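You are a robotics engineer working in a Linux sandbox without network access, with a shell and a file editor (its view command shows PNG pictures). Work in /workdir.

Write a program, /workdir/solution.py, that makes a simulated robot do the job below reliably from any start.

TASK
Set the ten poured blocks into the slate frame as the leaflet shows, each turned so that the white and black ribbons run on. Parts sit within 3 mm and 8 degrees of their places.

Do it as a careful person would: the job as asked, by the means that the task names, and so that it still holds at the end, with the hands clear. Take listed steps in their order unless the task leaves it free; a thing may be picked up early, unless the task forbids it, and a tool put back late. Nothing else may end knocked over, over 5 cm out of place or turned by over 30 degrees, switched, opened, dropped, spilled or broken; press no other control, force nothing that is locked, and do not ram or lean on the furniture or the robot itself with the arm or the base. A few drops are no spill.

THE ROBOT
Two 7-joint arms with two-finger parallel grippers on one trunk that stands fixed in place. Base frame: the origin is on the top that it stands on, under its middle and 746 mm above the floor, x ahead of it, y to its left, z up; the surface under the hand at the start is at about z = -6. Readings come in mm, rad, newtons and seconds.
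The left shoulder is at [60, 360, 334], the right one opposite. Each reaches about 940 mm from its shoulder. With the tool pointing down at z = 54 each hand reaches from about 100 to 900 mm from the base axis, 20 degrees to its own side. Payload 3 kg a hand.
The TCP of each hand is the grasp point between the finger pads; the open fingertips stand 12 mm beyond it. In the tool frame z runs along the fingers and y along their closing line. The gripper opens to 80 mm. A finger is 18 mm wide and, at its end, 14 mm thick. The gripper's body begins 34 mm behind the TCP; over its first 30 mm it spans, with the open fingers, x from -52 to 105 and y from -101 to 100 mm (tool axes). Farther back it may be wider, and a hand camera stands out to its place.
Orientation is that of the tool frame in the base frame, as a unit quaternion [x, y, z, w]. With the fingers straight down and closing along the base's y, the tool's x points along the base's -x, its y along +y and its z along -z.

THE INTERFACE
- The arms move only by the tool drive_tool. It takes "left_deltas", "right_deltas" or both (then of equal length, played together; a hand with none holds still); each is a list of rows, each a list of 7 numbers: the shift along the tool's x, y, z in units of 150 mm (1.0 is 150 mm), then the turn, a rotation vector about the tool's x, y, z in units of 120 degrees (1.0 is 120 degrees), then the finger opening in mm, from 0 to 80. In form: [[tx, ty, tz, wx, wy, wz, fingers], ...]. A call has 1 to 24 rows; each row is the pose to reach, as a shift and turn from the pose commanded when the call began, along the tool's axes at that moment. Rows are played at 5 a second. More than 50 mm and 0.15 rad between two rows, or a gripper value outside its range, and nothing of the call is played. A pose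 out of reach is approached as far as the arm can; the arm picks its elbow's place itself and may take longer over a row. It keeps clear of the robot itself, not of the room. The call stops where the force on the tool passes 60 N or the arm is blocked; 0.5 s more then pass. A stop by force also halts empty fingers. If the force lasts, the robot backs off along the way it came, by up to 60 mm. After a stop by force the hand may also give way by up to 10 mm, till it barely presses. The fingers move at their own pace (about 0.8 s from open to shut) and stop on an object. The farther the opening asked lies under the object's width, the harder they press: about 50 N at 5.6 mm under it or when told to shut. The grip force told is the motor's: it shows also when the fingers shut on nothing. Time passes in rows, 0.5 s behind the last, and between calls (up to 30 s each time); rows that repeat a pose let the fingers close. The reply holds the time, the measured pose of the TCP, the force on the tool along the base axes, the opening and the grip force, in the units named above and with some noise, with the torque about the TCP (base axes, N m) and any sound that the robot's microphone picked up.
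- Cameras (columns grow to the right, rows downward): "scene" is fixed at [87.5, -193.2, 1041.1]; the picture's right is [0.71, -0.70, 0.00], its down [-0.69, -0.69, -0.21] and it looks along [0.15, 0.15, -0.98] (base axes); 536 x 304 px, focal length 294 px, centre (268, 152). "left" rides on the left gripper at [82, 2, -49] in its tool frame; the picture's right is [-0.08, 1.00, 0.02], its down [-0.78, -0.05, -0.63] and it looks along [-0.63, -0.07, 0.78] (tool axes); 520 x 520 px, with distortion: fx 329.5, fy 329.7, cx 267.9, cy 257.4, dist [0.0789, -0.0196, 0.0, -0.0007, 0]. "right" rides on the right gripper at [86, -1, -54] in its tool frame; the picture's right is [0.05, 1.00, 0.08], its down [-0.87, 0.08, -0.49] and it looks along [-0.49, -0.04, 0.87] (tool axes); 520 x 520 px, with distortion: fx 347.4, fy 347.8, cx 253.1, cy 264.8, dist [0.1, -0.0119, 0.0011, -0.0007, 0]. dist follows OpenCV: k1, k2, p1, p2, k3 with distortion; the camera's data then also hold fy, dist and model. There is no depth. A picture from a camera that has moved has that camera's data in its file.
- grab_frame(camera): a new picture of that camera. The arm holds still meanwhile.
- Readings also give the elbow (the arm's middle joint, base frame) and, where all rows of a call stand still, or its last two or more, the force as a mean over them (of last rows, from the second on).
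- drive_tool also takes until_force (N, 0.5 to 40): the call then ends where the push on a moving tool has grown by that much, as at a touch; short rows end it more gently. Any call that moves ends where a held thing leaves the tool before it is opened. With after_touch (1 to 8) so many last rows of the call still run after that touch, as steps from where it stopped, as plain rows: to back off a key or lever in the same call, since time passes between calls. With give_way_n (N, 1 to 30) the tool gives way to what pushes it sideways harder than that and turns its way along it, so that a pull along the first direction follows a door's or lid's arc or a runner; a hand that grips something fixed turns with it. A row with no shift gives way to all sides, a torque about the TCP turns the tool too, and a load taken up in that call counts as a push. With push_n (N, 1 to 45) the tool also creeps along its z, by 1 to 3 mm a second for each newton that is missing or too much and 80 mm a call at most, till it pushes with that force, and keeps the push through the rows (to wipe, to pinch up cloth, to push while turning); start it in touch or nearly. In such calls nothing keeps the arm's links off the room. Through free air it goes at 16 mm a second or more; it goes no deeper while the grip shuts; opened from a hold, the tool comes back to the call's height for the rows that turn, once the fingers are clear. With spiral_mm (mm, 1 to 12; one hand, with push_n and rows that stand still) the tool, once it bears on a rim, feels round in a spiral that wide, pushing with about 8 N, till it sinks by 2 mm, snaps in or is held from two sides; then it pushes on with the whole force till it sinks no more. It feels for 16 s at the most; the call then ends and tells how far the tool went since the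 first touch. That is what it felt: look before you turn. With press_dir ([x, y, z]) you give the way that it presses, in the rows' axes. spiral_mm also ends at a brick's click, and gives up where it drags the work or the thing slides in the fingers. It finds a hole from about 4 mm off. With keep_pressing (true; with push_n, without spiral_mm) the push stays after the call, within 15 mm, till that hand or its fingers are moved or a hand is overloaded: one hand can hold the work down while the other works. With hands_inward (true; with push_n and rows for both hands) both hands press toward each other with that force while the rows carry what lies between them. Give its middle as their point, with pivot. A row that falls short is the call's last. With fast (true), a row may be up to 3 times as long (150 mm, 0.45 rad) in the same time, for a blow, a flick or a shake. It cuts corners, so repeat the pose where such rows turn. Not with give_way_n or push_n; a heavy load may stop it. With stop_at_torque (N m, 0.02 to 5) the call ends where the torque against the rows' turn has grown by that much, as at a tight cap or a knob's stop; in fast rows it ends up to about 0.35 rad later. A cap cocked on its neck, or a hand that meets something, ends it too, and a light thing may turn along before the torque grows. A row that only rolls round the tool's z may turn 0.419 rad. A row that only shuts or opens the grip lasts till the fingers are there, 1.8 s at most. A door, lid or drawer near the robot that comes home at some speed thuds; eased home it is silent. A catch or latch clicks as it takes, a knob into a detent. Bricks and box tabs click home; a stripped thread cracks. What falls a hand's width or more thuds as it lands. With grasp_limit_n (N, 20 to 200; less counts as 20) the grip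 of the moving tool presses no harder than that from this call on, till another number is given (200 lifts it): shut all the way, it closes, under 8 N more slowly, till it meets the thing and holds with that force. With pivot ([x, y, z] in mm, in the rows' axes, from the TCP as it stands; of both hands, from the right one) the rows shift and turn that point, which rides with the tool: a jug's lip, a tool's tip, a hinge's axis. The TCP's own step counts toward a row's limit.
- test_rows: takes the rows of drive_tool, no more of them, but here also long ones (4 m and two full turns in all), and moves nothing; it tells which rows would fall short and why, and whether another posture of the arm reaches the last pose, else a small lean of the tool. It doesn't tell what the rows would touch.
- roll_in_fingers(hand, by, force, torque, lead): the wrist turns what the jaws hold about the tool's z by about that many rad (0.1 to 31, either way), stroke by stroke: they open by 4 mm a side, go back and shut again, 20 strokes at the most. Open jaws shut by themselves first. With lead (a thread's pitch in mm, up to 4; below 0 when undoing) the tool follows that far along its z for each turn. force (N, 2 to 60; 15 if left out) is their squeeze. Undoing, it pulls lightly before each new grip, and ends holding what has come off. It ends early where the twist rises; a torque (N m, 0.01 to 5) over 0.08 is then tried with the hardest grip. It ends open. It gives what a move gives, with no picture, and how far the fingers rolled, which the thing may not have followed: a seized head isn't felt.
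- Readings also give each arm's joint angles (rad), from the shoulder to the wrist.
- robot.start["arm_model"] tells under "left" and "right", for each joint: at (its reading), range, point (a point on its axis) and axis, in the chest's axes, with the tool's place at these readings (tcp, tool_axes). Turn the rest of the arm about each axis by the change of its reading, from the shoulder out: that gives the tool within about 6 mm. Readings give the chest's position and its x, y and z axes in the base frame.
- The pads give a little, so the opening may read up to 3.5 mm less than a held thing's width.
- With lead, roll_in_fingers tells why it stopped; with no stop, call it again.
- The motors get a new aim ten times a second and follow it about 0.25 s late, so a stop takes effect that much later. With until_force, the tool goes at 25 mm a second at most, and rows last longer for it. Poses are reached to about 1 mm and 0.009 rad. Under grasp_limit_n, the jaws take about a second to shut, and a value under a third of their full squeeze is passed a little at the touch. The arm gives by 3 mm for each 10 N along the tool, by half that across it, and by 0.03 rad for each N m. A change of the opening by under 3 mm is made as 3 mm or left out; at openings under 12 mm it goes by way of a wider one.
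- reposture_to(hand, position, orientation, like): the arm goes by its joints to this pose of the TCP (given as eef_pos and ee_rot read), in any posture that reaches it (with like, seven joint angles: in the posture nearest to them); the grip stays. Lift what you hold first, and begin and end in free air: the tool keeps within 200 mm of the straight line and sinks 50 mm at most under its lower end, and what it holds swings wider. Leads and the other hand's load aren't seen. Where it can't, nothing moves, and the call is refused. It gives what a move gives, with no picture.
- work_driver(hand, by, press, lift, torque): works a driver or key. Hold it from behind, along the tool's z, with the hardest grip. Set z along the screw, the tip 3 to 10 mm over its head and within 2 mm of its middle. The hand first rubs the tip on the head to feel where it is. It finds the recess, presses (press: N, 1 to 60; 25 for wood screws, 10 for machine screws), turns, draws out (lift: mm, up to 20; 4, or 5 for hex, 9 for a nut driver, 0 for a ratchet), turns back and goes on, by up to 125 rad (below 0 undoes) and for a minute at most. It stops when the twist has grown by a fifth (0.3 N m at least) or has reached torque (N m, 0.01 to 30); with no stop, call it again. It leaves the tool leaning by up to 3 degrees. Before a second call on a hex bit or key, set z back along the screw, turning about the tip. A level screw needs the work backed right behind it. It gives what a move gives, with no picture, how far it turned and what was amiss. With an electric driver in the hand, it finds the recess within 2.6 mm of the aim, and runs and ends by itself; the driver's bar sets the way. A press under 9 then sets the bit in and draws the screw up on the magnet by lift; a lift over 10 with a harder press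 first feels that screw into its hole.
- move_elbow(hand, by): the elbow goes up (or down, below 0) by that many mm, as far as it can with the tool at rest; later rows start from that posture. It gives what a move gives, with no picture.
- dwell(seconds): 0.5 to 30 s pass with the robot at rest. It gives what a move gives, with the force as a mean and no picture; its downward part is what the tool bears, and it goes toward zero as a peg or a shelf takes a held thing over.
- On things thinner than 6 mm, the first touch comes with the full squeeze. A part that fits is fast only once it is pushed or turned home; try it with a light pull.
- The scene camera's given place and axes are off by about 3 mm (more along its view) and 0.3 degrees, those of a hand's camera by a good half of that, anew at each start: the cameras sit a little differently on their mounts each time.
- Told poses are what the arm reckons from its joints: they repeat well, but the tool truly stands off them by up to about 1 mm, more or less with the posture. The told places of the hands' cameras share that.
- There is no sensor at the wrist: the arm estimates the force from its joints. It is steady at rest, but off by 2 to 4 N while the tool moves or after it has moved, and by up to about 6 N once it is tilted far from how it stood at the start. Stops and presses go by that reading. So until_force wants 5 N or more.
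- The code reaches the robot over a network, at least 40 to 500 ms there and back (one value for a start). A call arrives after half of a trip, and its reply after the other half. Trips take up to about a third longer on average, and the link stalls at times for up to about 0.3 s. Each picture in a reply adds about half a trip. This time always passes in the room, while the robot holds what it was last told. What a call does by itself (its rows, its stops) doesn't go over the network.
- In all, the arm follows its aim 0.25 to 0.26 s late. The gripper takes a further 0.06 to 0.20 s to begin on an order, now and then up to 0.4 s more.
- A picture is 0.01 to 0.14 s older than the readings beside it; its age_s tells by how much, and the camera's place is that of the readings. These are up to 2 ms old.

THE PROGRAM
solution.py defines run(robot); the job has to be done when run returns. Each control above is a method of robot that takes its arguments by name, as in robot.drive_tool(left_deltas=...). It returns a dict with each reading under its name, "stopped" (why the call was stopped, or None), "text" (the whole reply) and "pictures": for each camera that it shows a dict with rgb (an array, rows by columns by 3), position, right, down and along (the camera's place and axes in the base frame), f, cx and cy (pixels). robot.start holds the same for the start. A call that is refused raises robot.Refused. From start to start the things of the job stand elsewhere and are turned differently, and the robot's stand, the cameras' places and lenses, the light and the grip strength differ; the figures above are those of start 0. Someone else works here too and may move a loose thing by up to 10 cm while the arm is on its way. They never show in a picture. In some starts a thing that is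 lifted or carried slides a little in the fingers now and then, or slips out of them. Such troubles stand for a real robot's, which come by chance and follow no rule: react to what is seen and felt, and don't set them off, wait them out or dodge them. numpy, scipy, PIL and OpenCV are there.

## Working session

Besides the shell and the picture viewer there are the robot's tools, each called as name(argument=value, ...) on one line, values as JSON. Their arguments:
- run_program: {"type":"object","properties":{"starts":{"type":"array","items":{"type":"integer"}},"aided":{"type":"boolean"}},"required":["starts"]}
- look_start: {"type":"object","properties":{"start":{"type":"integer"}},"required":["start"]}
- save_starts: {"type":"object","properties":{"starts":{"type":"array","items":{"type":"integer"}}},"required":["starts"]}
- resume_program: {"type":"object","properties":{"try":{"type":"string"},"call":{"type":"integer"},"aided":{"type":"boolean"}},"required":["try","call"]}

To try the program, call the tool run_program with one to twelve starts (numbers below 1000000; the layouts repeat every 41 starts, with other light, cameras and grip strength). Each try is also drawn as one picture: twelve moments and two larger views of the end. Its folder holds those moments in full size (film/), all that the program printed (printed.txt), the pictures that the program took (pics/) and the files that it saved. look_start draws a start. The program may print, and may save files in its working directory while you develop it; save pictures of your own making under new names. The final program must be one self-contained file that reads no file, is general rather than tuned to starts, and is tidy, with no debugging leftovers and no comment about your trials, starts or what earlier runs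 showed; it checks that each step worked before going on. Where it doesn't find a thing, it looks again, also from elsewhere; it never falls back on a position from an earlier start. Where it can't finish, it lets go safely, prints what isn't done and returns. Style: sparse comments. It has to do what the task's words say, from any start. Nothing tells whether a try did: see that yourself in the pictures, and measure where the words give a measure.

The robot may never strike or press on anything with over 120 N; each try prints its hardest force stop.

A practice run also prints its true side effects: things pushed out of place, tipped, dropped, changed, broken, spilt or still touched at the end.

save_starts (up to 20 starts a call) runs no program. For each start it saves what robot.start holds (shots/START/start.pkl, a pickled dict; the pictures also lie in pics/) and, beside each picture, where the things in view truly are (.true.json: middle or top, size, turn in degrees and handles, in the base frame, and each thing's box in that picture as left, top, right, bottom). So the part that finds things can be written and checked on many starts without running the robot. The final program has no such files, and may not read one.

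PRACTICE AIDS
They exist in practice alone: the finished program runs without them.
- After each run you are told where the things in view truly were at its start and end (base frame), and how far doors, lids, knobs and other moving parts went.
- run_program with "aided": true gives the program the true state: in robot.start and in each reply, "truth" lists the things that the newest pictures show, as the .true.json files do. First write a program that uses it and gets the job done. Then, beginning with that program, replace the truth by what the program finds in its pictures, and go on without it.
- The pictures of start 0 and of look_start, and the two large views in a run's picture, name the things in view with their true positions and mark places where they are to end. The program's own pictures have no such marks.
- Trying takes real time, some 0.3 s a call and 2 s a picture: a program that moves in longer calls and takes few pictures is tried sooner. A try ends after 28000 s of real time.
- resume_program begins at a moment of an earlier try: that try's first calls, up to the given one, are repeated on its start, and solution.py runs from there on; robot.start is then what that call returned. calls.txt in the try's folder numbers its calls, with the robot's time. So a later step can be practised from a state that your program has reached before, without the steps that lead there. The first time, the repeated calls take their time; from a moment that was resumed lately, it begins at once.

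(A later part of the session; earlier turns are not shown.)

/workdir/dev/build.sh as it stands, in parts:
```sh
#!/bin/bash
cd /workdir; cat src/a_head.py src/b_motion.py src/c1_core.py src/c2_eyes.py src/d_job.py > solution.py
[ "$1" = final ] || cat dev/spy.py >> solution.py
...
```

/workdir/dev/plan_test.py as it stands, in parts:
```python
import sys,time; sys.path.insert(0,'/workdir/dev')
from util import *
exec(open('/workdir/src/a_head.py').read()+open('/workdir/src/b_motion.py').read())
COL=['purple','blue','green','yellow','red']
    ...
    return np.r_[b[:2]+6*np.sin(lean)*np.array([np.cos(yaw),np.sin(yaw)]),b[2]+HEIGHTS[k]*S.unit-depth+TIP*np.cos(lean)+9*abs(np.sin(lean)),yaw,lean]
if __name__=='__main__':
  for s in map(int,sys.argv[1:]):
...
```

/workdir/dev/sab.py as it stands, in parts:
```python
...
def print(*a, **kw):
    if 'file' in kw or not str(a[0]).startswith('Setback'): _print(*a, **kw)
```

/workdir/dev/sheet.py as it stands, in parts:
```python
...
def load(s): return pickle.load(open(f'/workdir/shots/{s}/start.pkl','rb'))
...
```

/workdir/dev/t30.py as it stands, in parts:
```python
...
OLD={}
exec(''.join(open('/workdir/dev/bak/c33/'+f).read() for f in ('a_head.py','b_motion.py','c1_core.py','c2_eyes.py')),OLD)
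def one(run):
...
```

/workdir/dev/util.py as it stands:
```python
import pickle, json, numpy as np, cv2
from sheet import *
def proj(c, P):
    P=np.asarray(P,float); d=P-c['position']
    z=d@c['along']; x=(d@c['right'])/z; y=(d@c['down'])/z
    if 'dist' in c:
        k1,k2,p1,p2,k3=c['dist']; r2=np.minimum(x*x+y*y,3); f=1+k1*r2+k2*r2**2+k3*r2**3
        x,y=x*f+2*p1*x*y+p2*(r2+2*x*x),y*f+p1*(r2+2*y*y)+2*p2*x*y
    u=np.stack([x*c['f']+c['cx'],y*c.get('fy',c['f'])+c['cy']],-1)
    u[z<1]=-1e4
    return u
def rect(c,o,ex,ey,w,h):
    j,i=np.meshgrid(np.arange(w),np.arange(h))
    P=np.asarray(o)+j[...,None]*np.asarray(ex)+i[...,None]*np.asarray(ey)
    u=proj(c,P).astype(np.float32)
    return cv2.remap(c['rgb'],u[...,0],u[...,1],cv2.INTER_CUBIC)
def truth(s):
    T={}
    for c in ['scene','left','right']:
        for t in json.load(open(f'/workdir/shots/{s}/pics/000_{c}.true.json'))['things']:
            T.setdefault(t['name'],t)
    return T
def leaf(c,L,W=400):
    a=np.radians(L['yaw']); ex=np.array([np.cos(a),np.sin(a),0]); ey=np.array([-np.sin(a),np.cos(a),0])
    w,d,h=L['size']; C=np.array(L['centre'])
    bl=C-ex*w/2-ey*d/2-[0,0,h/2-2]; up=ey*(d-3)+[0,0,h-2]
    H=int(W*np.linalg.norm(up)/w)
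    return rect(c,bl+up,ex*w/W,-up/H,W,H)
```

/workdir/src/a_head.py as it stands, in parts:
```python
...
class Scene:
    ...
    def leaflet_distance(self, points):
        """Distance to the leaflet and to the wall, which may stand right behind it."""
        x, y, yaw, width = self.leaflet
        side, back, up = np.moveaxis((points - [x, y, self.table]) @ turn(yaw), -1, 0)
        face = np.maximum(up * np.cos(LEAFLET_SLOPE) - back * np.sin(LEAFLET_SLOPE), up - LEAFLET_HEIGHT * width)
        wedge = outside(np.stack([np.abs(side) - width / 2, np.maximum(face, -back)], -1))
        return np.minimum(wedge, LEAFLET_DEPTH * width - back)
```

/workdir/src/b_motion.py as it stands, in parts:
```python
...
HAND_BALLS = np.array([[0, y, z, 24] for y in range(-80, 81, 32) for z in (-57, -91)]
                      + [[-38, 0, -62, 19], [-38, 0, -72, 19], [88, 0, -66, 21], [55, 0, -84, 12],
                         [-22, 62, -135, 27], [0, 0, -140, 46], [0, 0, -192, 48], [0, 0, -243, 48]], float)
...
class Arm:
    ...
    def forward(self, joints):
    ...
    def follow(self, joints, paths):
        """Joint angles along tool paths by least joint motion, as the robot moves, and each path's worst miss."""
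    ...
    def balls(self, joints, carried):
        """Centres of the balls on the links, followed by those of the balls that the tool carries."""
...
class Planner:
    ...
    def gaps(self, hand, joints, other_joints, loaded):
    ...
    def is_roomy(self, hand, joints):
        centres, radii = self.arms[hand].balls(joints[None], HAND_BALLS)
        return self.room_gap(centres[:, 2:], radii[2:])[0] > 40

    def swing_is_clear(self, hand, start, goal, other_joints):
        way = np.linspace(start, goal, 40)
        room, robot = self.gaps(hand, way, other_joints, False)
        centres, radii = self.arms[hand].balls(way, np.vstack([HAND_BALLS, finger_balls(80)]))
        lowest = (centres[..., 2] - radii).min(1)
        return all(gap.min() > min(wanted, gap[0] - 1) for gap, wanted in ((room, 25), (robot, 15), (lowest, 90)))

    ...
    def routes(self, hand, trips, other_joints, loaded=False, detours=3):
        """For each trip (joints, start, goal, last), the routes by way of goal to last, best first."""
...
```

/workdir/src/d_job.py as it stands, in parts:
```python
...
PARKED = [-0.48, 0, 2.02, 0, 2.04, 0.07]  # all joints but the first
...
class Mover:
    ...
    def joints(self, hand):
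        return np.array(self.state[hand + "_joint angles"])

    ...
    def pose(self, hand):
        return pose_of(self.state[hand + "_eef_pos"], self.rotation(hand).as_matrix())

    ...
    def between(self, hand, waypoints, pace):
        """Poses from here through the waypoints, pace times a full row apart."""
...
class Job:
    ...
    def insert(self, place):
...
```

```bash
cd /workdir/dev; cat plan_test.py | head -30; grep -h "find_leaflet" ../runs/*_start17/log.txt ../runs/*_start58/log.txt | cut -c1-200; cat > t36.py <<'E'
import sys,glob,pickle; sys.path.insert(0,'/workdir/dev')
from util import load
exec(''.join(open('/workdir/src/'+f).read() for f in ('a_head.py','b_motion.py','c1_core.py','c2_eyes.py','d_job.py')))
np.set_printoptions(suppress=True,precision=2,linewidth=200)
class R: pass
r=R(); r.start=load(17); J=Job(r); S=J.scene; m=J.mover; P=J.planner
v=pickle.load(open(sorted(glob.glob('/workdir/runs/032_start17/v*.pkl'))[-1],'rb')); vars(S).update(v['scene']); print(S.leaflet)
def put(h,q):
    t,a,_,_=m.arms[h].forward(np.array(q)[None]); m.state[h+'_joint angles']=q; m.state[h+'_eef_pos']=t[0]; m.state[h+'_ee_rot']=Rotation.from_matrix(a[0]).as_quat()
put('left',[0.326,-0.48,0.016,2.019,0.007,2.04,0.061]); q0=[-0.175,0.562,1.175,2.532,-1.007,0.623,-2.3]; q1=[-1.422,0.723,2.431,2.693,-0.7,1.204,-0.967]
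h='right'; arm=m.arms[h]
if __name__=='__main__':
  put(h,q1); hit=m.pose(h); print('hit',hit,P.gaps(h,np.array([q1]),m.joints('left'),False))
  c,rad=arm.balls(np.array([q1]),HAND_BALLS); print((S.leaflet_distance(c)-rad)[0,:11])
  put(h,q0); print(m.pose(h))
  for o in (0.35,0,-.4,-.8,-1.1):
    q=np.r_[-o,PARKED]
    if not P.is_roomy(h,q): continue
    goal=np.r_[arm.forward(q[None])[0][0],q[0],.45]; print(o,'swing',P.swing_is_clear(h,np.array(q0),q,m.joints('left')),goal)
    for det in (3,48):
        rs=P.routes(h,[(np.array(q0),m.pose(h),goal,goal)],m.joints('left'),False,det)[0]
        for rt in rs[:1]:
            poses=m.between(h,rt.waypoints[:-1],1); hist,_=arm.follow(np.array([q0]),poses[None]); room,rob=P.gaps(h,hist[0],m.joints('left'),False)
            print(det,rt.cost,len(poses)); print(np.column_stack([poses,hist[0],room,rob])[::2])
E
python t36.py
```

```text
import sys,time; sys.path.insert(0,'/workdir/dev')
from util import *
exec(open('/workdir/src/a_head.py').read()+open('/workdir/src/b_motion.py').read())
COL=['purple','blue','green','yellow','red']
def name(k): return ('low ' if k in STEPS[0] else 'tall ')+COL[k//2]+' block'
def scene_of(T):
    S=Scene(); F=T['slate frame']; S.unit=F['size'][0]/6.218; S.table=F['foot_top_z'][0]; S.frame=np.r_[F['centre'][:2],np.radians(F['yaw'])]
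    L=T['leaflet']; a=np.radians(L['yaw']); S.leaflet=np.r_[np.array(L['centre'][:2])-turn(a)[:2,1]*L['size'][1]/2,a,L['size'][0]]
    for k in range(10):
        if name(k) in T: t=T[name(k)]; S.blocks[k]=np.r_[t['centre'][:2],S.table,np.radians(t['yaw'])]
    return S
def grasp(S,k,b,side,lean):
    depth=(0.195 if HEIGHTS[k]==LOW else 0.27)*S.unit
    yaw=b[3]+side*np.pi/2
    return np.r_[b[:2]+6*np.sin(lean)*np.array([np.cos(yaw),np.sin(yaw)]),b[2]+HEIGHTS[k]*S.unit-depth+TIP*np.cos(lean)+9*abs(np.sin(lean)),yaw,lean]
if __name__=='__main__':
  for s in map(int,sys.argv[1:]):
    d=load(s); S=scene_of(truth(s)); arms={h:Arm(h,d) for h in HANDS}; P=Planner(S,arms); t0=time.time()
    park={}
    for h in HANDS:
        sg=1 if h=='left' else -1
        q=np.array(d[h+'_joint angles']); p=np.r_[d[h+'_eef_pos'],0,0]; o=HANDS[h=='left']
        for ang in (0.35,0,-0.4,-0.8,-1.1):
            g=np.r_[arms[h].base+300*np.array([np.cos(ang),sg*np.sin(ang)]),520,sg*ang,0]
            r=P.routes(h,[(q,p,g,0)],park[o][0] if o in park else np.array(d[o+'_joint angles']),detours=12)[0]
            if r: park[h]=(r[0].joints,g); break
        else: print('no park',h)
    out=f'{s} park{ang}'
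    for k in STEPS[0]+STEPS[1]:
        if k not in S.blocks: continue
   6.7 find_leaflet [[v0 v1]] -> True S[0.65 0.34 0.43 0.22 0.24 0.23] [497.53 -41.93  -2.35 396.85]
   6.7 find_leaflet [[v0 v1]] -> True S[0.65 0.34 0.43 0.22 0.24 0.23] [497.53 -41.93  -2.35 396.85]
   7.7 find_leaflet [[v0 v1]] -> True S[0.63 0.36 0.24 0.24 0.20 0.31] [500.18 -44.31  -2.36 399.2 ]
[501.33 -42.41  -2.35 403.05]
hit [284.3  -90.72 287.93   2.44   0.21] (array([-0.17]), array([143.]))
[177.74 259.08 149.39  82.37 102.82   9.83  99.84 170.09 241.35 301.26 244.5 ]
[240.98  36.01  92.05  -2.14   0.  ]
-0.4 swing False [ 336.8  -243.01  521.94    0.4     0.45]
3 40.556440619538236 30
[[ 244.18   26.71  106.38   -2.26    0.02   -0.27    0.5     1.25    2.58   -0.95    0.59   -2.23   47.73  106.84]
 [ 250.57    8.11  135.04   -2.51    0.05   -0.53    0.38    1.51    2.66   -0.81    0.56   -2.09   59.6   111.94]
 [ 256.95  -10.49  163.7    -2.76    0.08   -0.88    0.39    1.84    2.71   -0.77    0.62   -1.89   51.6   106.33]
 [ 263.34  -29.09  192.36   -3.01    0.11   -1.1     0.48    2.06    2.74   -0.8     0.74   -1.65   29.75  106.78]
 [ 269.73  -47.69  221.02   -3.26    0.14   -1.24    0.57    2.21    2.75   -0.79    0.87   -1.43   14.37  112.97]
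 [ 276.12  -66.3   249.68   -3.51    0.17   -1.35    0.65    2.33    2.74   -0.75    1.01   -1.23    6.61  125.35]
 [ 282.5   -84.9   278.33   -3.76    0.2    -1.43    0.7     2.43    2.71   -0.7     1.15   -1.04    5.12  143.43]
 [ 288.89 -103.5   306.99   -4.01    0.23   -1.49    0.72    2.5     2.66   -0.64    1.28   -0.87    8.44  146.32]
 [ 295.28 -122.1   335.65   -4.26    0.26   -1.56    0.73    2.56    2.6    -0.57    1.41   -0.7    15.24  155.58]
 [ 301.67 -140.7   364.31   -4.51    0.29   -1.62    0.72    2.61    2.52   -0.51    1.53   -0.54   24.34  171.37]
 [ 308.06 -159.3   392.97   -4.76    0.32   -1.69    0.7     2.64    2.44   -0.45    1.65   -0.39   34.73  180.37]
 [ 314.44 -177.91  421.63   -5.01    0.35   -1.76    0.68    2.65    2.35   -0.38    1.76   -0.24   45.59  181.22]
 [ 320.83 -196.51  450.29   -5.26    0.38   -1.83    0.65    2.66    2.25   -0.32    1.86   -0.09   56.34  182.17]
 [ 327.22 -215.11  478.95   -5.51    0.41   -1.9     0.62    2.65    2.16   -0.25    1.95    0.07   66.61  183.14]
 [ 333.61 -233.71  507.61   -5.76    0.44   -1.98    0.59    2.64    2.06   -0.18    2.04    0.22   51.81  184.09]]
48 27.929183707156803 30
[[ 245.73   37.91  112.31   -2.26    0.02   -0.25    0.51    1.26    2.55   -0.93    0.62   -2.24   48.99  115.33]
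 [ 255.22   41.7   152.83   -2.51    0.05   -0.43    0.41    1.47    2.56   -0.77    0.64   -2.1    62.22  145.18]
 [ 264.7    45.5   193.35   -2.76    0.08   -0.65    0.37    1.72    2.54   -0.66    0.71   -1.93   69.24  141.5 ]
 [ 274.19   49.29  233.88   -3.      0.11   -0.81    0.38    1.92    2.49   -0.62    0.83   -1.72   67.15  112.87]
 [ 280.8    28.47  266.24   -3.26    0.14   -0.99    0.45    2.11    2.49   -0.65    0.96   -1.46   48.42  109.05]
 [ 287.41    7.65  298.61   -3.52    0.17   -1.11    0.51    2.24    2.48   -0.64    1.1    -1.23   36.8   107.35]
 [ 294.02  -13.17  330.98   -3.78    0.2    -1.19    0.55    2.34    2.44   -0.61    1.24   -1.02   31.88  107.46]
 [ 300.63  -33.99  363.34   -4.04    0.23   -1.27    0.57    2.42    2.38   -0.57    1.38   -0.83   32.1   110.07]
 [ 307.24  -54.82  395.71   -4.3     0.26   -1.33    0.57    2.47    2.31   -0.51    1.52   -0.65   35.92  110.98]
 [ 313.85  -75.64  428.08   -4.56    0.29   -1.4     0.56    2.51    2.22   -0.46    1.66   -0.47   42.    119.06]
 [ 320.46  -96.46  460.44   -4.81    0.32   -1.46    0.54    2.53    2.12   -0.39    1.79   -0.31   49.26  136.85]
 [ 325.39 -123.89  482.29   -5.06    0.35   -1.53    0.54    2.54    2.06   -0.34    1.89   -0.14   50.72  164.9 ]
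 [ 328.65 -157.92  493.62   -5.3     0.38   -1.61    0.57    2.55    2.05   -0.3     1.96    0.02   47.44  184.68]
 [ 331.91 -191.96  504.95   -5.53    0.41   -1.7     0.6     2.54    2.03   -0.25    2.02    0.18   46.39  183.86]
 [ 335.17 -225.99  516.28   -5.77    0.44   -1.79    0.62    2.53    2.01   -0.21    2.07    0.33   48.02  183.07]]
-0.8 swing False [ 269.45 -144.53  521.94    0.8     0.45]
3 31.86853374813279 27
[[ 242.04   29.33  107.97   -2.26    0.02   -0.26    0.5     1.26    2.57   -0.94    0.6    -2.22   49.05  106.73]
 [ 244.15   15.95  139.81   -2.51    0.05   -0.52    0.38    1.53    2.65   -0.8     0.57   -2.08   62.71  115.66]
 [ 246.25    2.58  171.66   -2.76    0.09   -0.85    0.39    1.86    2.69   -0.76    0.64   -1.86   55.07  113.56]
 [ 248.36  -10.79  203.5    -3.01    0.12   -1.05    0.48    2.08    2.71   -0.78    0.77   -1.61   34.94  118.08]
 [ 250.47  -24.17  235.35   -3.25    0.15   -1.17    0.56    2.24    2.7    -0.76    0.91   -1.38   21.49  129.14]
 [ 252.58  -37.54  267.19   -3.5     0.19   -1.25    0.62    2.36    2.68   -0.71    1.06   -1.17   15.46  146.99]
 [ 254.69  -50.91  299.03   -3.75    0.22   -1.31    0.65    2.46    2.63   -0.65    1.2    -0.97   15.43  160.83]
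 [ 256.8   -64.29  330.88   -4.      0.25   -1.36    0.66    2.54    2.57   -0.58    1.35   -0.79   19.85  156.53]
 [ 258.91  -77.66  362.72   -4.24    0.28   -1.41    0.66    2.6     2.49   -0.51    1.48   -0.61   27.2   150.28]
 [ 261.01  -91.03  394.57   -4.49    0.32   -1.47    0.64    2.65    2.4    -0.43    1.62   -0.44   36.14  144.79]
 [ 263.12 -104.41  426.41   -4.74    0.35   -1.53    0.61    2.68    2.31   -0.36    1.74   -0.27   45.51  143.43]
 [ 265.23 -117.78  458.25   -4.99    0.38   -1.59    0.59    2.69    2.21   -0.28    1.86   -0.1    54.47  151.56]
 [ 267.34 -131.15  490.1    -5.24    0.42   -1.65    0.56    2.7     2.11   -0.2     1.97    0.07   62.5   171.09]
 [ 269.45 -144.53  521.94   -5.48    0.45   -1.72    0.54    2.7     2.01   -0.12    2.07    0.25   69.4   176.94]]
48 25.89485997595082 27
[[ 245.44   30.9   102.01   -2.27    0.02   -0.23    0.51    1.22    2.56   -0.97    0.59   -2.21   48.15  107.93]
 [ 254.35   20.66  121.94   -2.53    0.06   -0.36    0.4     1.33    2.61   -0.87    0.54   -2.03   63.22  122.74]
 [ 263.26   10.42  141.87   -2.79    0.09   -0.56    0.3     1.54    2.65   -0.75    0.53   -1.86   81.76  116.59]
 [ 272.17    0.19  161.79   -3.05    0.13   -0.83    0.28    1.81    2.67   -0.72    0.58   -1.64   83.3   119.92]
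 [ 281.08  -10.05  181.72   -3.31    0.16   -1.      0.33    1.98    2.66   -0.75    0.69   -1.38   72.05  127.68]
 [ 289.99  -20.29  201.65   -3.57    0.19   -1.1     0.37    2.09    2.64   -0.74    0.81   -1.14   64.12  140.22]
 [ 298.91  -30.53  221.58   -3.82    0.23   -1.17    0.39    2.17    2.61   -0.7     0.94   -0.94   61.06  148.5 ]
 [ 307.82  -40.76  241.5    -4.08    0.26   -1.22    0.4     2.23    2.56   -0.64    1.06   -0.75   61.9   129.37]
 [ 275.09  -40.32  315.1    -4.28    0.29   -1.25    0.51    2.4     2.46   -0.54    1.35   -0.54   46.3   107.47]
 [ 242.37  -39.88  388.69   -4.48    0.32   -1.26    0.54    2.53    2.32   -0.42    1.59   -0.35   49.87  115.83]
 [ 209.64  -39.44  462.28   -4.68    0.34   -1.27    0.51    2.63    2.13   -0.3     1.81   -0.16   64.46  137.7 ]
 [ 229.58  -74.47  482.17   -4.95    0.38   -1.36    0.55    2.63    2.1    -0.26    1.91    0.01   54.46  140.95]
 [ 249.51 -109.5   502.06   -5.22    0.41   -1.45    0.57    2.61    2.05   -0.21    2.      0.18   47.32  160.88]
 [ 269.45 -144.53  521.94   -5.48    0.45   -1.55    0.59    2.59    2.01   -0.16    2.08    0.34   43.44  176.94]]
-1.1 swing False [196.45 -92.31 521.94   1.1    0.45]
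3 35.926092834908076 24
[[239.13  30.67 109.96  -2.27   0.02  -0.26   0.49   1.27   2.58  -0.94   0.6   -2.22  50.72 106.02]
 [235.42  19.97 145.78  -2.52   0.06  -0.55   0.38   1.58   2.65  -0.79   0.58  -2.05  66.01 115.86]
 [231.71   9.28 181.61  -2.77   0.1   -0.87   0.41   1.93   2.69  -0.76   0.67  -1.8   54.33 116.59]
 [228.    -1.41 217.43  -3.03   0.13  -1.03   0.5    2.15   2.7   -0.77   0.82  -1.53  34.95 124.88]
 [224.29 -12.11 253.26  -3.28   0.17  -1.13   0.58   2.31   2.68  -0.73   0.98  -1.29  24.16 141.48]
 [220.57 -22.8  289.08  -3.53   0.21  -1.19   0.62   2.44   2.64  -0.66   1.14  -1.07  21.48 154.57]
 [216.86 -33.49 324.91  -3.79   0.25  -1.24   0.64   2.54   2.57  -0.58   1.3   -0.86  25.05 150.92]
 [213.15 -44.19 360.73  -4.04   0.28  -1.28   0.63   2.62   2.49  -0.5    1.46  -0.66  32.82 149.44]
 [209.44 -54.88 396.56  -4.3    0.32  -1.32   0.61   2.68   2.39  -0.42   1.61  -0.47  42.82 153.13]
 [205.73 -65.57 432.38  -4.55   0.36  -1.37   0.59   2.72   2.28  -0.33   1.75  -0.29  53.35 157.26]
 [202.02 -76.27 468.2   -4.8    0.39  -1.43   0.56   2.75   2.17  -0.24   1.88  -0.1   63.03 156.17]
 [198.31 -86.96 504.03  -5.06   0.43  -1.49   0.53   2.76   2.06  -0.15   2.01   0.1   70.96 162.17]]
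48 22.78866405075336 24
[[237.11  36.4  101.35  -2.26   0.02  -0.2    0.52   1.21   2.55  -0.97   0.6   -2.19  51.74 102.93]
 [229.36  37.18 119.96  -2.5    0.06  -0.25   0.41   1.3    2.6   -0.88   0.55  -1.97  72.8  121.13]
 [221.61  37.96 138.57  -2.75   0.09  -0.35   0.3    1.45   2.63  -0.77   0.53  -1.77  98.2  120.06]
 [213.86  38.74 157.18  -2.99   0.13  -0.54   0.24   1.7    2.64  -0.68   0.57  -1.56 115.87 123.32]
 [216.7   32.58 187.5   -3.24   0.17  -0.77   0.31   1.96   2.63  -0.71   0.72  -1.28  92.88 128.17]
 [230.13  19.48 229.54  -3.49   0.2   -0.92   0.43   2.13   2.59  -0.72   0.94  -1.06  62.71 141.86]
 [243.56   6.39 271.59  -3.75   0.24  -1.01   0.49   2.24   2.53  -0.68   1.13  -0.87  48.87 136.14]
 [244.89  -9.37 315.54  -4.     0.28  -1.08   0.53   2.35   2.46  -0.61   1.32  -0.67  42.71 121.94]
 [234.13 -27.8  361.41  -4.27   0.32  -1.13   0.56   2.45   2.38  -0.51   1.52  -0.46  41.09 122.35]
 [223.36 -46.23 407.27  -4.53   0.35  -1.18   0.57   2.53   2.28  -0.41   1.7   -0.26  43.5  128.47]
 [212.6  -64.66 453.14  -4.79   0.39  -1.24   0.57   2.59   2.17  -0.31   1.86  -0.05  47.38 137.02]
 [201.84 -83.09 499.01  -5.05   0.43  -1.31   0.56   2.63   2.06  -0.19   2.01   0.17  51.11 155.85]]
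```

```bash
cd /workdir && ls && wc -l src/*.py solution.py && cat dev/build.sh && cat dev/sub.py
```

```text
dev
pics
runs
shots
solution.py
src
start0
view
   172 src/a_head.py
   283 src/b_motion.py
   167 src/c1_core.py
   619 src/c2_eyes.py
   702 src/d_job.py
  1943 solution.py
  3886 total
#!/bin/bash
cd /workdir; cat src/a_head.py src/b_motion.py src/c1_core.py src/c2_eyes.py src/d_job.py > solution.py
[ "$1" = final ] || cat dev/spy.py >> solution.py
[[ "$1" = sab* ]] && { echo "SALT = ${2:-0}"; cat dev/$1.py; } >> solution.py
python -c "import ast;ast.parse(open('/workdir/solution.py').read())" && (python -m pyflakes solution.py 2>/dev/null; wc -l solution.py)
B,D,C,A,K=('/workdir/src/'+n for n in ('b_motion.py','d_job.py','c2_eyes.py','a_head.py','c1_core.py'))
def sub(path, old, new):
    s=open(path).read(); assert s.count(old)==1,(path,old,s.count(old)); open(path,'w').write(s.replace(old,new))
```

```bash
cd /workdir && cat src/b_motion.py
```

```text
# ---------------------------------------------------------------- arms and paths

# Balls (x, y, z, radius) that cover the hand and wrist in the tool's axes, and the robot's fixed parts.
HAND_BALLS = np.array([[0, y, z, 24] for y in range(-80, 81, 32) for z in (-57, -91)]
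                      + [[-38, 0, -62, 19], [-38, 0, -72, 19], [88, 0, -66, 21], [55, 0, -84, 12],
                         [-22, 62, -135, 27], [0, 0, -140, 46], [0, 0, -192, 48], [0, 0, -243, 48]], float)
COLUMN_BALLS = np.array([[60, y, z, 62] for y in (-360, 360) for z in range(150, 271, 40)], float)
MAST_BALLS = np.array([[0, 0, 10, 50], [0, 0, 45, 42]]
                      + [[18 - 0.21 * z, 0, z, 16] for z in (*range(120, 420, 25), *range(420, 1000, 45))], float)
MAST_PLATE = np.array([-17.0, 0, 95]), np.array([93.0, 26, 11])
FOOT_RADIUS, FOOT_HEIGHT = 105.0, 150.0

ROOM_GAP = 10.0
TIP_GAP = 3.0  # the fingertips never touch the frame
ROW_SHIFT, ROW_TURN = 45.0, 0.135


def finger_balls(opening):
    outline = [(x, out, 9, 3) for x in (-6, 0, 6) for out in (3, 11)]
    outline += [(x, out, z, 4) for x in (-5, 5) for out, z in ((11, -2), (14, -12), (19, -24))]
    return np.array([[x, side * (opening / 2 + out), z, r] for x, out, z, r in outline for side in (-1, 1)])


def tip_depth(lean):
    """How far the fingertips' lowest corner lies under the TCP."""
    return TIP * np.cos(lean) + 9 * abs(np.sin(lean))


def place_balls(balls, poses):
    return poses[..., None, :3] + balls[:, :3] @ np.swapaxes(tool_axes(poses), -1, -2)


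def ball_gap(centres, radii, balls):
    """Smallest gap between each set of moving balls and the fixed ones."""
    flat, fixed = centres.reshape(-1, 3).astype(np.float32), balls.astype(np.float32)
    squares = (flat ** 2).sum(1)[:, None] - 2 * flat @ fixed[:, :3].T + (fixed[:, :3] ** 2).sum(1)
    gaps = (np.sqrt(np.maximum(squares, 0)) - fixed[:, 3]).min(1)
    return (gaps.reshape(centres.shape[:-1]) - radii).min(-1)


def row_count(start, end):
    shift, spin = (np.linalg.norm(part, axis=-1) for part in np.split(end - start, [3], -1))
    return np.maximum(shift / ROW_SHIFT, spin / ROW_TURN)


def cheapest(plans):
    return sorted(plans, key=lambda plan: plan.cost)


class Arm:
    """Kinematics of one arm, for many postures at once."""

    LINK_RADII = np.array([60, 60, 62, 62, 60, 60, 60, 58, 55, 52, 52], float)

    def __init__(self, name, start):
        model, chest = start["arm_model"][name], np.array(start["chest position"])
        self.at = np.array(model["at"])
        self.limits = np.array(model["range"]).T
        self.axis = np.array(model["axis"])
        self.point = np.array(model["point"]) + chest
        self.tcp = np.array(model["tcp"]) + chest
        self.tool = np.array(model["tool_axes"]).T
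        self.cross = np.array([np.cross(np.eye(3), axis) for axis in self.axis])
        self.base = self.point[0, :2]

    def bearing(self, point):
        x, y = point[:2] - self.base
        return np.arctan2(y, x)

    def forward(self, joints):
        rotation, shift = np.eye(3)[None], np.zeros((len(joints), 3))
        points, axes = np.empty((2, len(joints), 7, 3))
        for i, angle in enumerate((joints - self.at).T[:, :, None, None]):
            points[:, i], axes[:, i] = rotation @ self.point[i] + shift, rotation @ self.axis[i]
            cross = self.cross[i]
            rotation = rotation @ (np.eye(3) + np.sin(angle) * cross + (1 - np.cos(angle)) * (cross @ cross))
            shift = points[:, i] - rotation @ self.point[i]
        return rotation @ self.tcp + shift, rotation @ self.tool, points, axes

    def follow(self, joints, paths):
        """Joint angles along tool paths by least joint motion, as the robot moves, and each path's worst miss."""
        history, miss = [], np.zeros(len(paths))
        for poses in np.swapaxes(paths, 0, 1):
            wanted = tool_axes(poses)
            for _ in range(2):
                tcp, tool, points, axes = self.forward(joints)
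                error = np.hstack([poses[:, :3] - tcp, 100 * np.cross(tool, wanted, axis=1).sum(2)])
                jacobian = np.concatenate([np.cross(axes, tcp[:, None] - points), 200 * axes], 2)
                step = self.least_step(jacobian, error)
                bounded = np.clip(joints + step, *self.limits) - joints
                stuck = np.abs(bounded - step) > 1e-9
                if stuck.any():
                    bounded *= stuck
                    rest = error - np.einsum("nj,nji->ni", bounded, jacobian)
                    step = bounded + self.least_step(jacobian * ~stuck[..., None], rest)
                joints = np.clip(joints + step, *self.limits)
            miss = np.maximum(miss, np.linalg.norm(error, axis=1))
            history.append(joints)
        return np.stack(history, 1), miss

    @staticmethod
    def least_step(jacobian, error):
        square = np.swapaxes(jacobian, 1, 2) @ jacobian + 4 * np.eye(6)
        return np.clip((jacobian @ np.linalg.solve(square, error[..., None]))[..., 0], -0.5, 0.5)

    def balls(self, joints, carried):
        """Centres of the balls on the links, followed by those of the balls that the tool carries."""
        tcp, tool, points, axes = self.forward(joints)
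        shoulder, upper, elbow, wrist = points[:, 1], points[:, 2] - points[:, 1], points[:, 3], points[:, 5]
        back = axes[:, 4] * np.sign(np.sum(axes[:, 4] * (elbow - wrist), 1))[:, None]
        links = [shoulder + 68 * axes[:, 1], shoulder - 68 * axes[:, 1], shoulder + 0.4 * upper, shoulder + 0.8 * upper,
                 elbow + 55 * axes[:, 3], elbow - 55 * axes[:, 3], wrist + 270 * back,
                 wrist + 180 * back + 30 * axes[:, 5], wrist + 90 * back + 60 * axes[:, 5],
                 wrist + 75 * axes[:, 5], wrist]
        centres = np.hstack([np.stack(links, 1), tcp[:, None] + carried[:, :3] @ np.swapaxes(tool, 1, 2)])
        return centres, np.append(self.LINK_RADII, carried[:, 3])


class Route:
    def __init__(self, cost, waypoints, joints):
        self.cost, self.waypoints, self.joints = cost, waypoints, joints


class Planner:
    """Finds tool paths that the arm can follow clear of the room and of the robot itself."""

    STEPS_PER_LEG = 12

    def __init__(self, scene, arms):
        self.scene, self.arms = scene, arms
        self.random = np.random.default_rng(0)

    def fixed_gap(self, centres, radii):
        off_axis = np.min([np.linalg.norm(centres[..., :2] - arm.base, axis=-1) for arm in self.arms.values()], 0)
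        foot = outside(np.stack([off_axis - FOOT_RADIUS, centres[..., 2] - FOOT_HEIGHT], -1))
        solid = (np.minimum(foot, box_distance(centres, *MAST_PLATE)) - radii).min(-1)
        return np.minimum(ball_gap(centres, radii, np.vstack([MAST_BALLS, COLUMN_BALLS])), solid)

    def room_gap(self, centres, radii):
        if self.scene.leaflet is None:
            return np.full(centres.shape[:-2], 1e3)
        return (self.scene.leaflet_distance(centres) - radii).min(-1)

    def hand_gap(self, pose, opening, without):
        """Gap that hand and fingers keep to everything but one block."""
        balls = np.vstack([HAND_BALLS, finger_balls(opening)])
        centres, radii = place_balls(balls, pose), balls[:, 3]
        gaps = [(box_distance(centres, *box) - radii).min() for box in self.scene.boxes(without)]
        return min(*gaps, gaps[-1] - TIP_GAP / 2, (centres[:, 2] - radii).min() - self.scene.table,
                   self.room_gap(centres, radii) - ROOM_GAP + 2, self.fixed_gap(centres, radii) + 1)

    def way_out(self, place, margin):
        """The level shift that brings a block out from under an arm's foot, which overhangs the table."""
        base = min((arm.base for arm in self.arms.values()), key=lambda base: np.linalg.norm(place[:2] - base))
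        away = place[:2] - base
        distance = outside(np.abs(away @ turn(place[3])[:2, :2]) - self.scene.unit / 2)
        return np.r_[away / np.linalg.norm(away) * max(0, FOOT_RADIUS + margin - distance), 0, 0, 0]

    def gaps(self, hand, joints, other_joints, loaded):
        arm = self.arms[hand]
        between = [[0, 0, 18, 0.75 * self.scene.unit]] if loaded else [[0, y, 0, 16] for y in (-36, 36)]
        centres, radii = arm.balls(joints, np.vstack([HAND_BALLS, between]))
        links = len(arm.LINK_RADII)
        height = (centres[:, :links, 2] - radii[:links]).min(1) - self.scene.table
        room = np.minimum(self.room_gap(centres[:, 2:], radii[2:]), height - 60)
        other_centres, other_radii = self.arms[other(hand)].balls(other_joints[None], HAND_BALLS)
        own = np.linalg.norm(centres[:, :4, None] - centres[:, None, links - 2:], axis=-1)
        robot = np.min([self.fixed_gap(centres[:, 3:], radii[3:]),
                        ball_gap(centres[:, 3:], radii[3:], np.column_stack([other_centres[0], other_radii])),
                        (own - radii[:4, None] - radii[links - 2:]).min((1, 2))], 0)
        return room - ROOM_GAP, robot

    def is_roomy(self, hand, joints):
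        centres, radii = self.arms[hand].balls(joints[None], HAND_BALLS)
        return self.room_gap(centres[:, 2:], radii[2:])[0] > 40

    def swing_is_clear(self, hand, start, goal, other_joints):
        way = np.linspace(start, goal, 40)
        room, robot = self.gaps(hand, way, other_joints, False)
        centres, radii = self.arms[hand].balls(way, np.vstack([HAND_BALLS, finger_balls(80)]))
        lowest = (centres[..., 2] - radii).min(1)
        return all(gap.min() > min(wanted, gap[0] - 1) for gap, wanted in ((room, 25), (robot, 15), (lowest, 90)))

    def detours(self, hand, start, goal, count):
        """Pairs of poses to pass between start and goal: the straight way first, then ever wider ones."""
        base = self.arms[hand].base
        middle = (start + goal) / 2
        outward = (middle[:2] - base) / np.linalg.norm(middle[:2] - base)
        hub = np.array([*(base + 430 * outward), middle[2]])
        pairs = [(start + (goal - start) / 3, goal - (goal - start) / 3),
                 (np.r_[hub, start[3:]], np.r_[hub, goal[3:]]),
                 (np.r_[start[:2], max(start[2], 190), start[3:]], np.r_[goal[:2], max(goal[2], 190), goal[3:]])]
        while len(pairs) < count:
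            shares = np.sort(self.random.uniform(0, 1, (2, 2)), 0)[:, [0, 0, 0, 1, 1]]
            pair = start + (goal - start) * shares
            pair[:, :2] += self.random.normal(0, 1, (2, 2)) * self.random.choice([30, 70, 130])
            pair[:, 2] += self.random.choice([0, 0, 80, 200])
            pairs.append(pair)
        return pairs[:count]

    def routes(self, hand, trips, other_joints, loaded=False, detours=3):
        """For each trip (joints, start, goal, last), the routes by way of goal to last, best first."""
        owners, waypoints = [], []
        for i, (_, start, goal, last) in enumerate(trips):
            short = wrap(goal[3] - start[3])
            for spin in (short, short - np.copysign(2 * np.pi, short)):
                end = np.r_[goal[:3], start[3] + spin, goal[4]]
                for pair in self.detours(hand, start, end, detours) if abs(spin) < 5.6 else []:
                    if abs(pair[0][3] - start[3]) < 3:  # the first turn is always made the short way round
                        owners.append(i)
                        waypoints.append([start, *pair, end, end + last - goal])
        found = [[] for _ in trips]
        for first in range(0, len(owners), 150):
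            batch = slice(first, first + 150)
            joints = np.array([trips[i][0] for i in owners[batch]])
            rated = self.rate(hand, joints, np.array(waypoints[batch]), other_joints, loaded)
            for i, route in zip(owners[batch], rated):
                if route:
                    found[i].append(route)
        return [cheapest(routes) for routes in found]

    def rate(self, hand, joints, waypoints, other_joints, loaded):
        arm, steps = self.arms[hand], self.STEPS_PER_LEG
        shares = np.arange(1, steps + 1)[:, None] / steps
        paths = waypoints[:, :-1, None] + np.diff(waypoints, axis=1)[:, :, None] * shares
        history, miss = arm.follow(joints, paths.reshape(len(joints), -1, 5))
        history = np.concatenate([joints[:, None], history], 1)
        for n, way in enumerate(waypoints):
            folded = history[n, 3 * steps:, 3].max() > arm.limits[1, 3] - 0.07
            if miss[n] > 8 or folded or np.abs(np.diff(history[n], axis=0)).max() > 0.55:
                yield None
                continue
            room, robot = self.gaps(hand, history[n], other_joints, loaded)
            if room.min() < min(0, room[0] - 1) or robot.min() < min(0, robot[0] - 1):
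                yield None
                continue
            slack = np.minimum(history[n] - arm.limits[0], arm.limits[1] - history[n]).min(1)
            elbow, wrist = history[n, :, 3], history[n, :, 5]
            comforts = (room, 25, 0.5), (robot, 20, 0.6), (slack, 0.15, 120), (elbow, 0.9, 60), (wrist, 0.45, 80)
            strain = sum(weight * np.maximum(wanted - value, 0) for value, wanted, weight in comforts)
            cost = row_count(way[:-1], way[1:]).sum() + strain[steps // 2:].max() + strain[-1] + strain.mean()
            yield Route(cost, way[1:], history[n, 3 * steps])


class Grip:
    """A way to take a block: from which side, with what lean, how far off its middle and how deep."""

    def __init__(self, side, lean, shift, deep):
        self.side, self.lean, self.shift, self.deep = side, lean, shift, deep

    def pose(self, scene, k, place):
        height = HEIGHTS[k] * scene.unit
        depth = min(height - 5, 17) if self.deep else (0.175 if HEIGHTS[k] == LOW else 0.25) * scene.unit
        yaw = place[3] + self.side * np.pi / 2
        ahead = turn(yaw)[:2, 0] * (self.shift + 6 * np.sin(self.lean))
        return np.r_[place[:2] + ahead, place[2] + height - depth + tip_depth(self.lean), yaw, self.lean]

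    def hover(self, scene, k, place, slanted):
        """The pose above the grip in which the block clears all others."""
        pose = self.pose(scene, k, place)
        rise = scene.table + (FLOOR + TALL) * scene.unit + 12 - place[2]
        pose[:2] += slanted * rise * np.tan(pose[4]) * turn(pose[3])[:2, 0]
        return raised(pose, max(rise, 30))


class Tipping(Grip):
    """A way to take a tumbled block at a point in its own axes, so that it rolls as the hand leans."""

    def __init__(self, side, lean, point, roll):
        super().__init__(side, lean, np.linalg.norm(point), True)
        self.point, self.roll = point, roll

    def pose(self, scene, k, place):
        lean = self.lean + (1 - self.side) * (place[5] - self.roll)
        point = scene.block_box(k, place)[0] + block_axes(place) @ self.point
        pose = np.r_[point, place[3] + self.side * np.pi / 2, lean]
        pose[:3] -= 6 * tool_axes(pose)[:, 2]
        return pose

    def hover(self, scene, k, place, slanted):
        return raised(super().hover(scene, k, place, slanted), 15)
```

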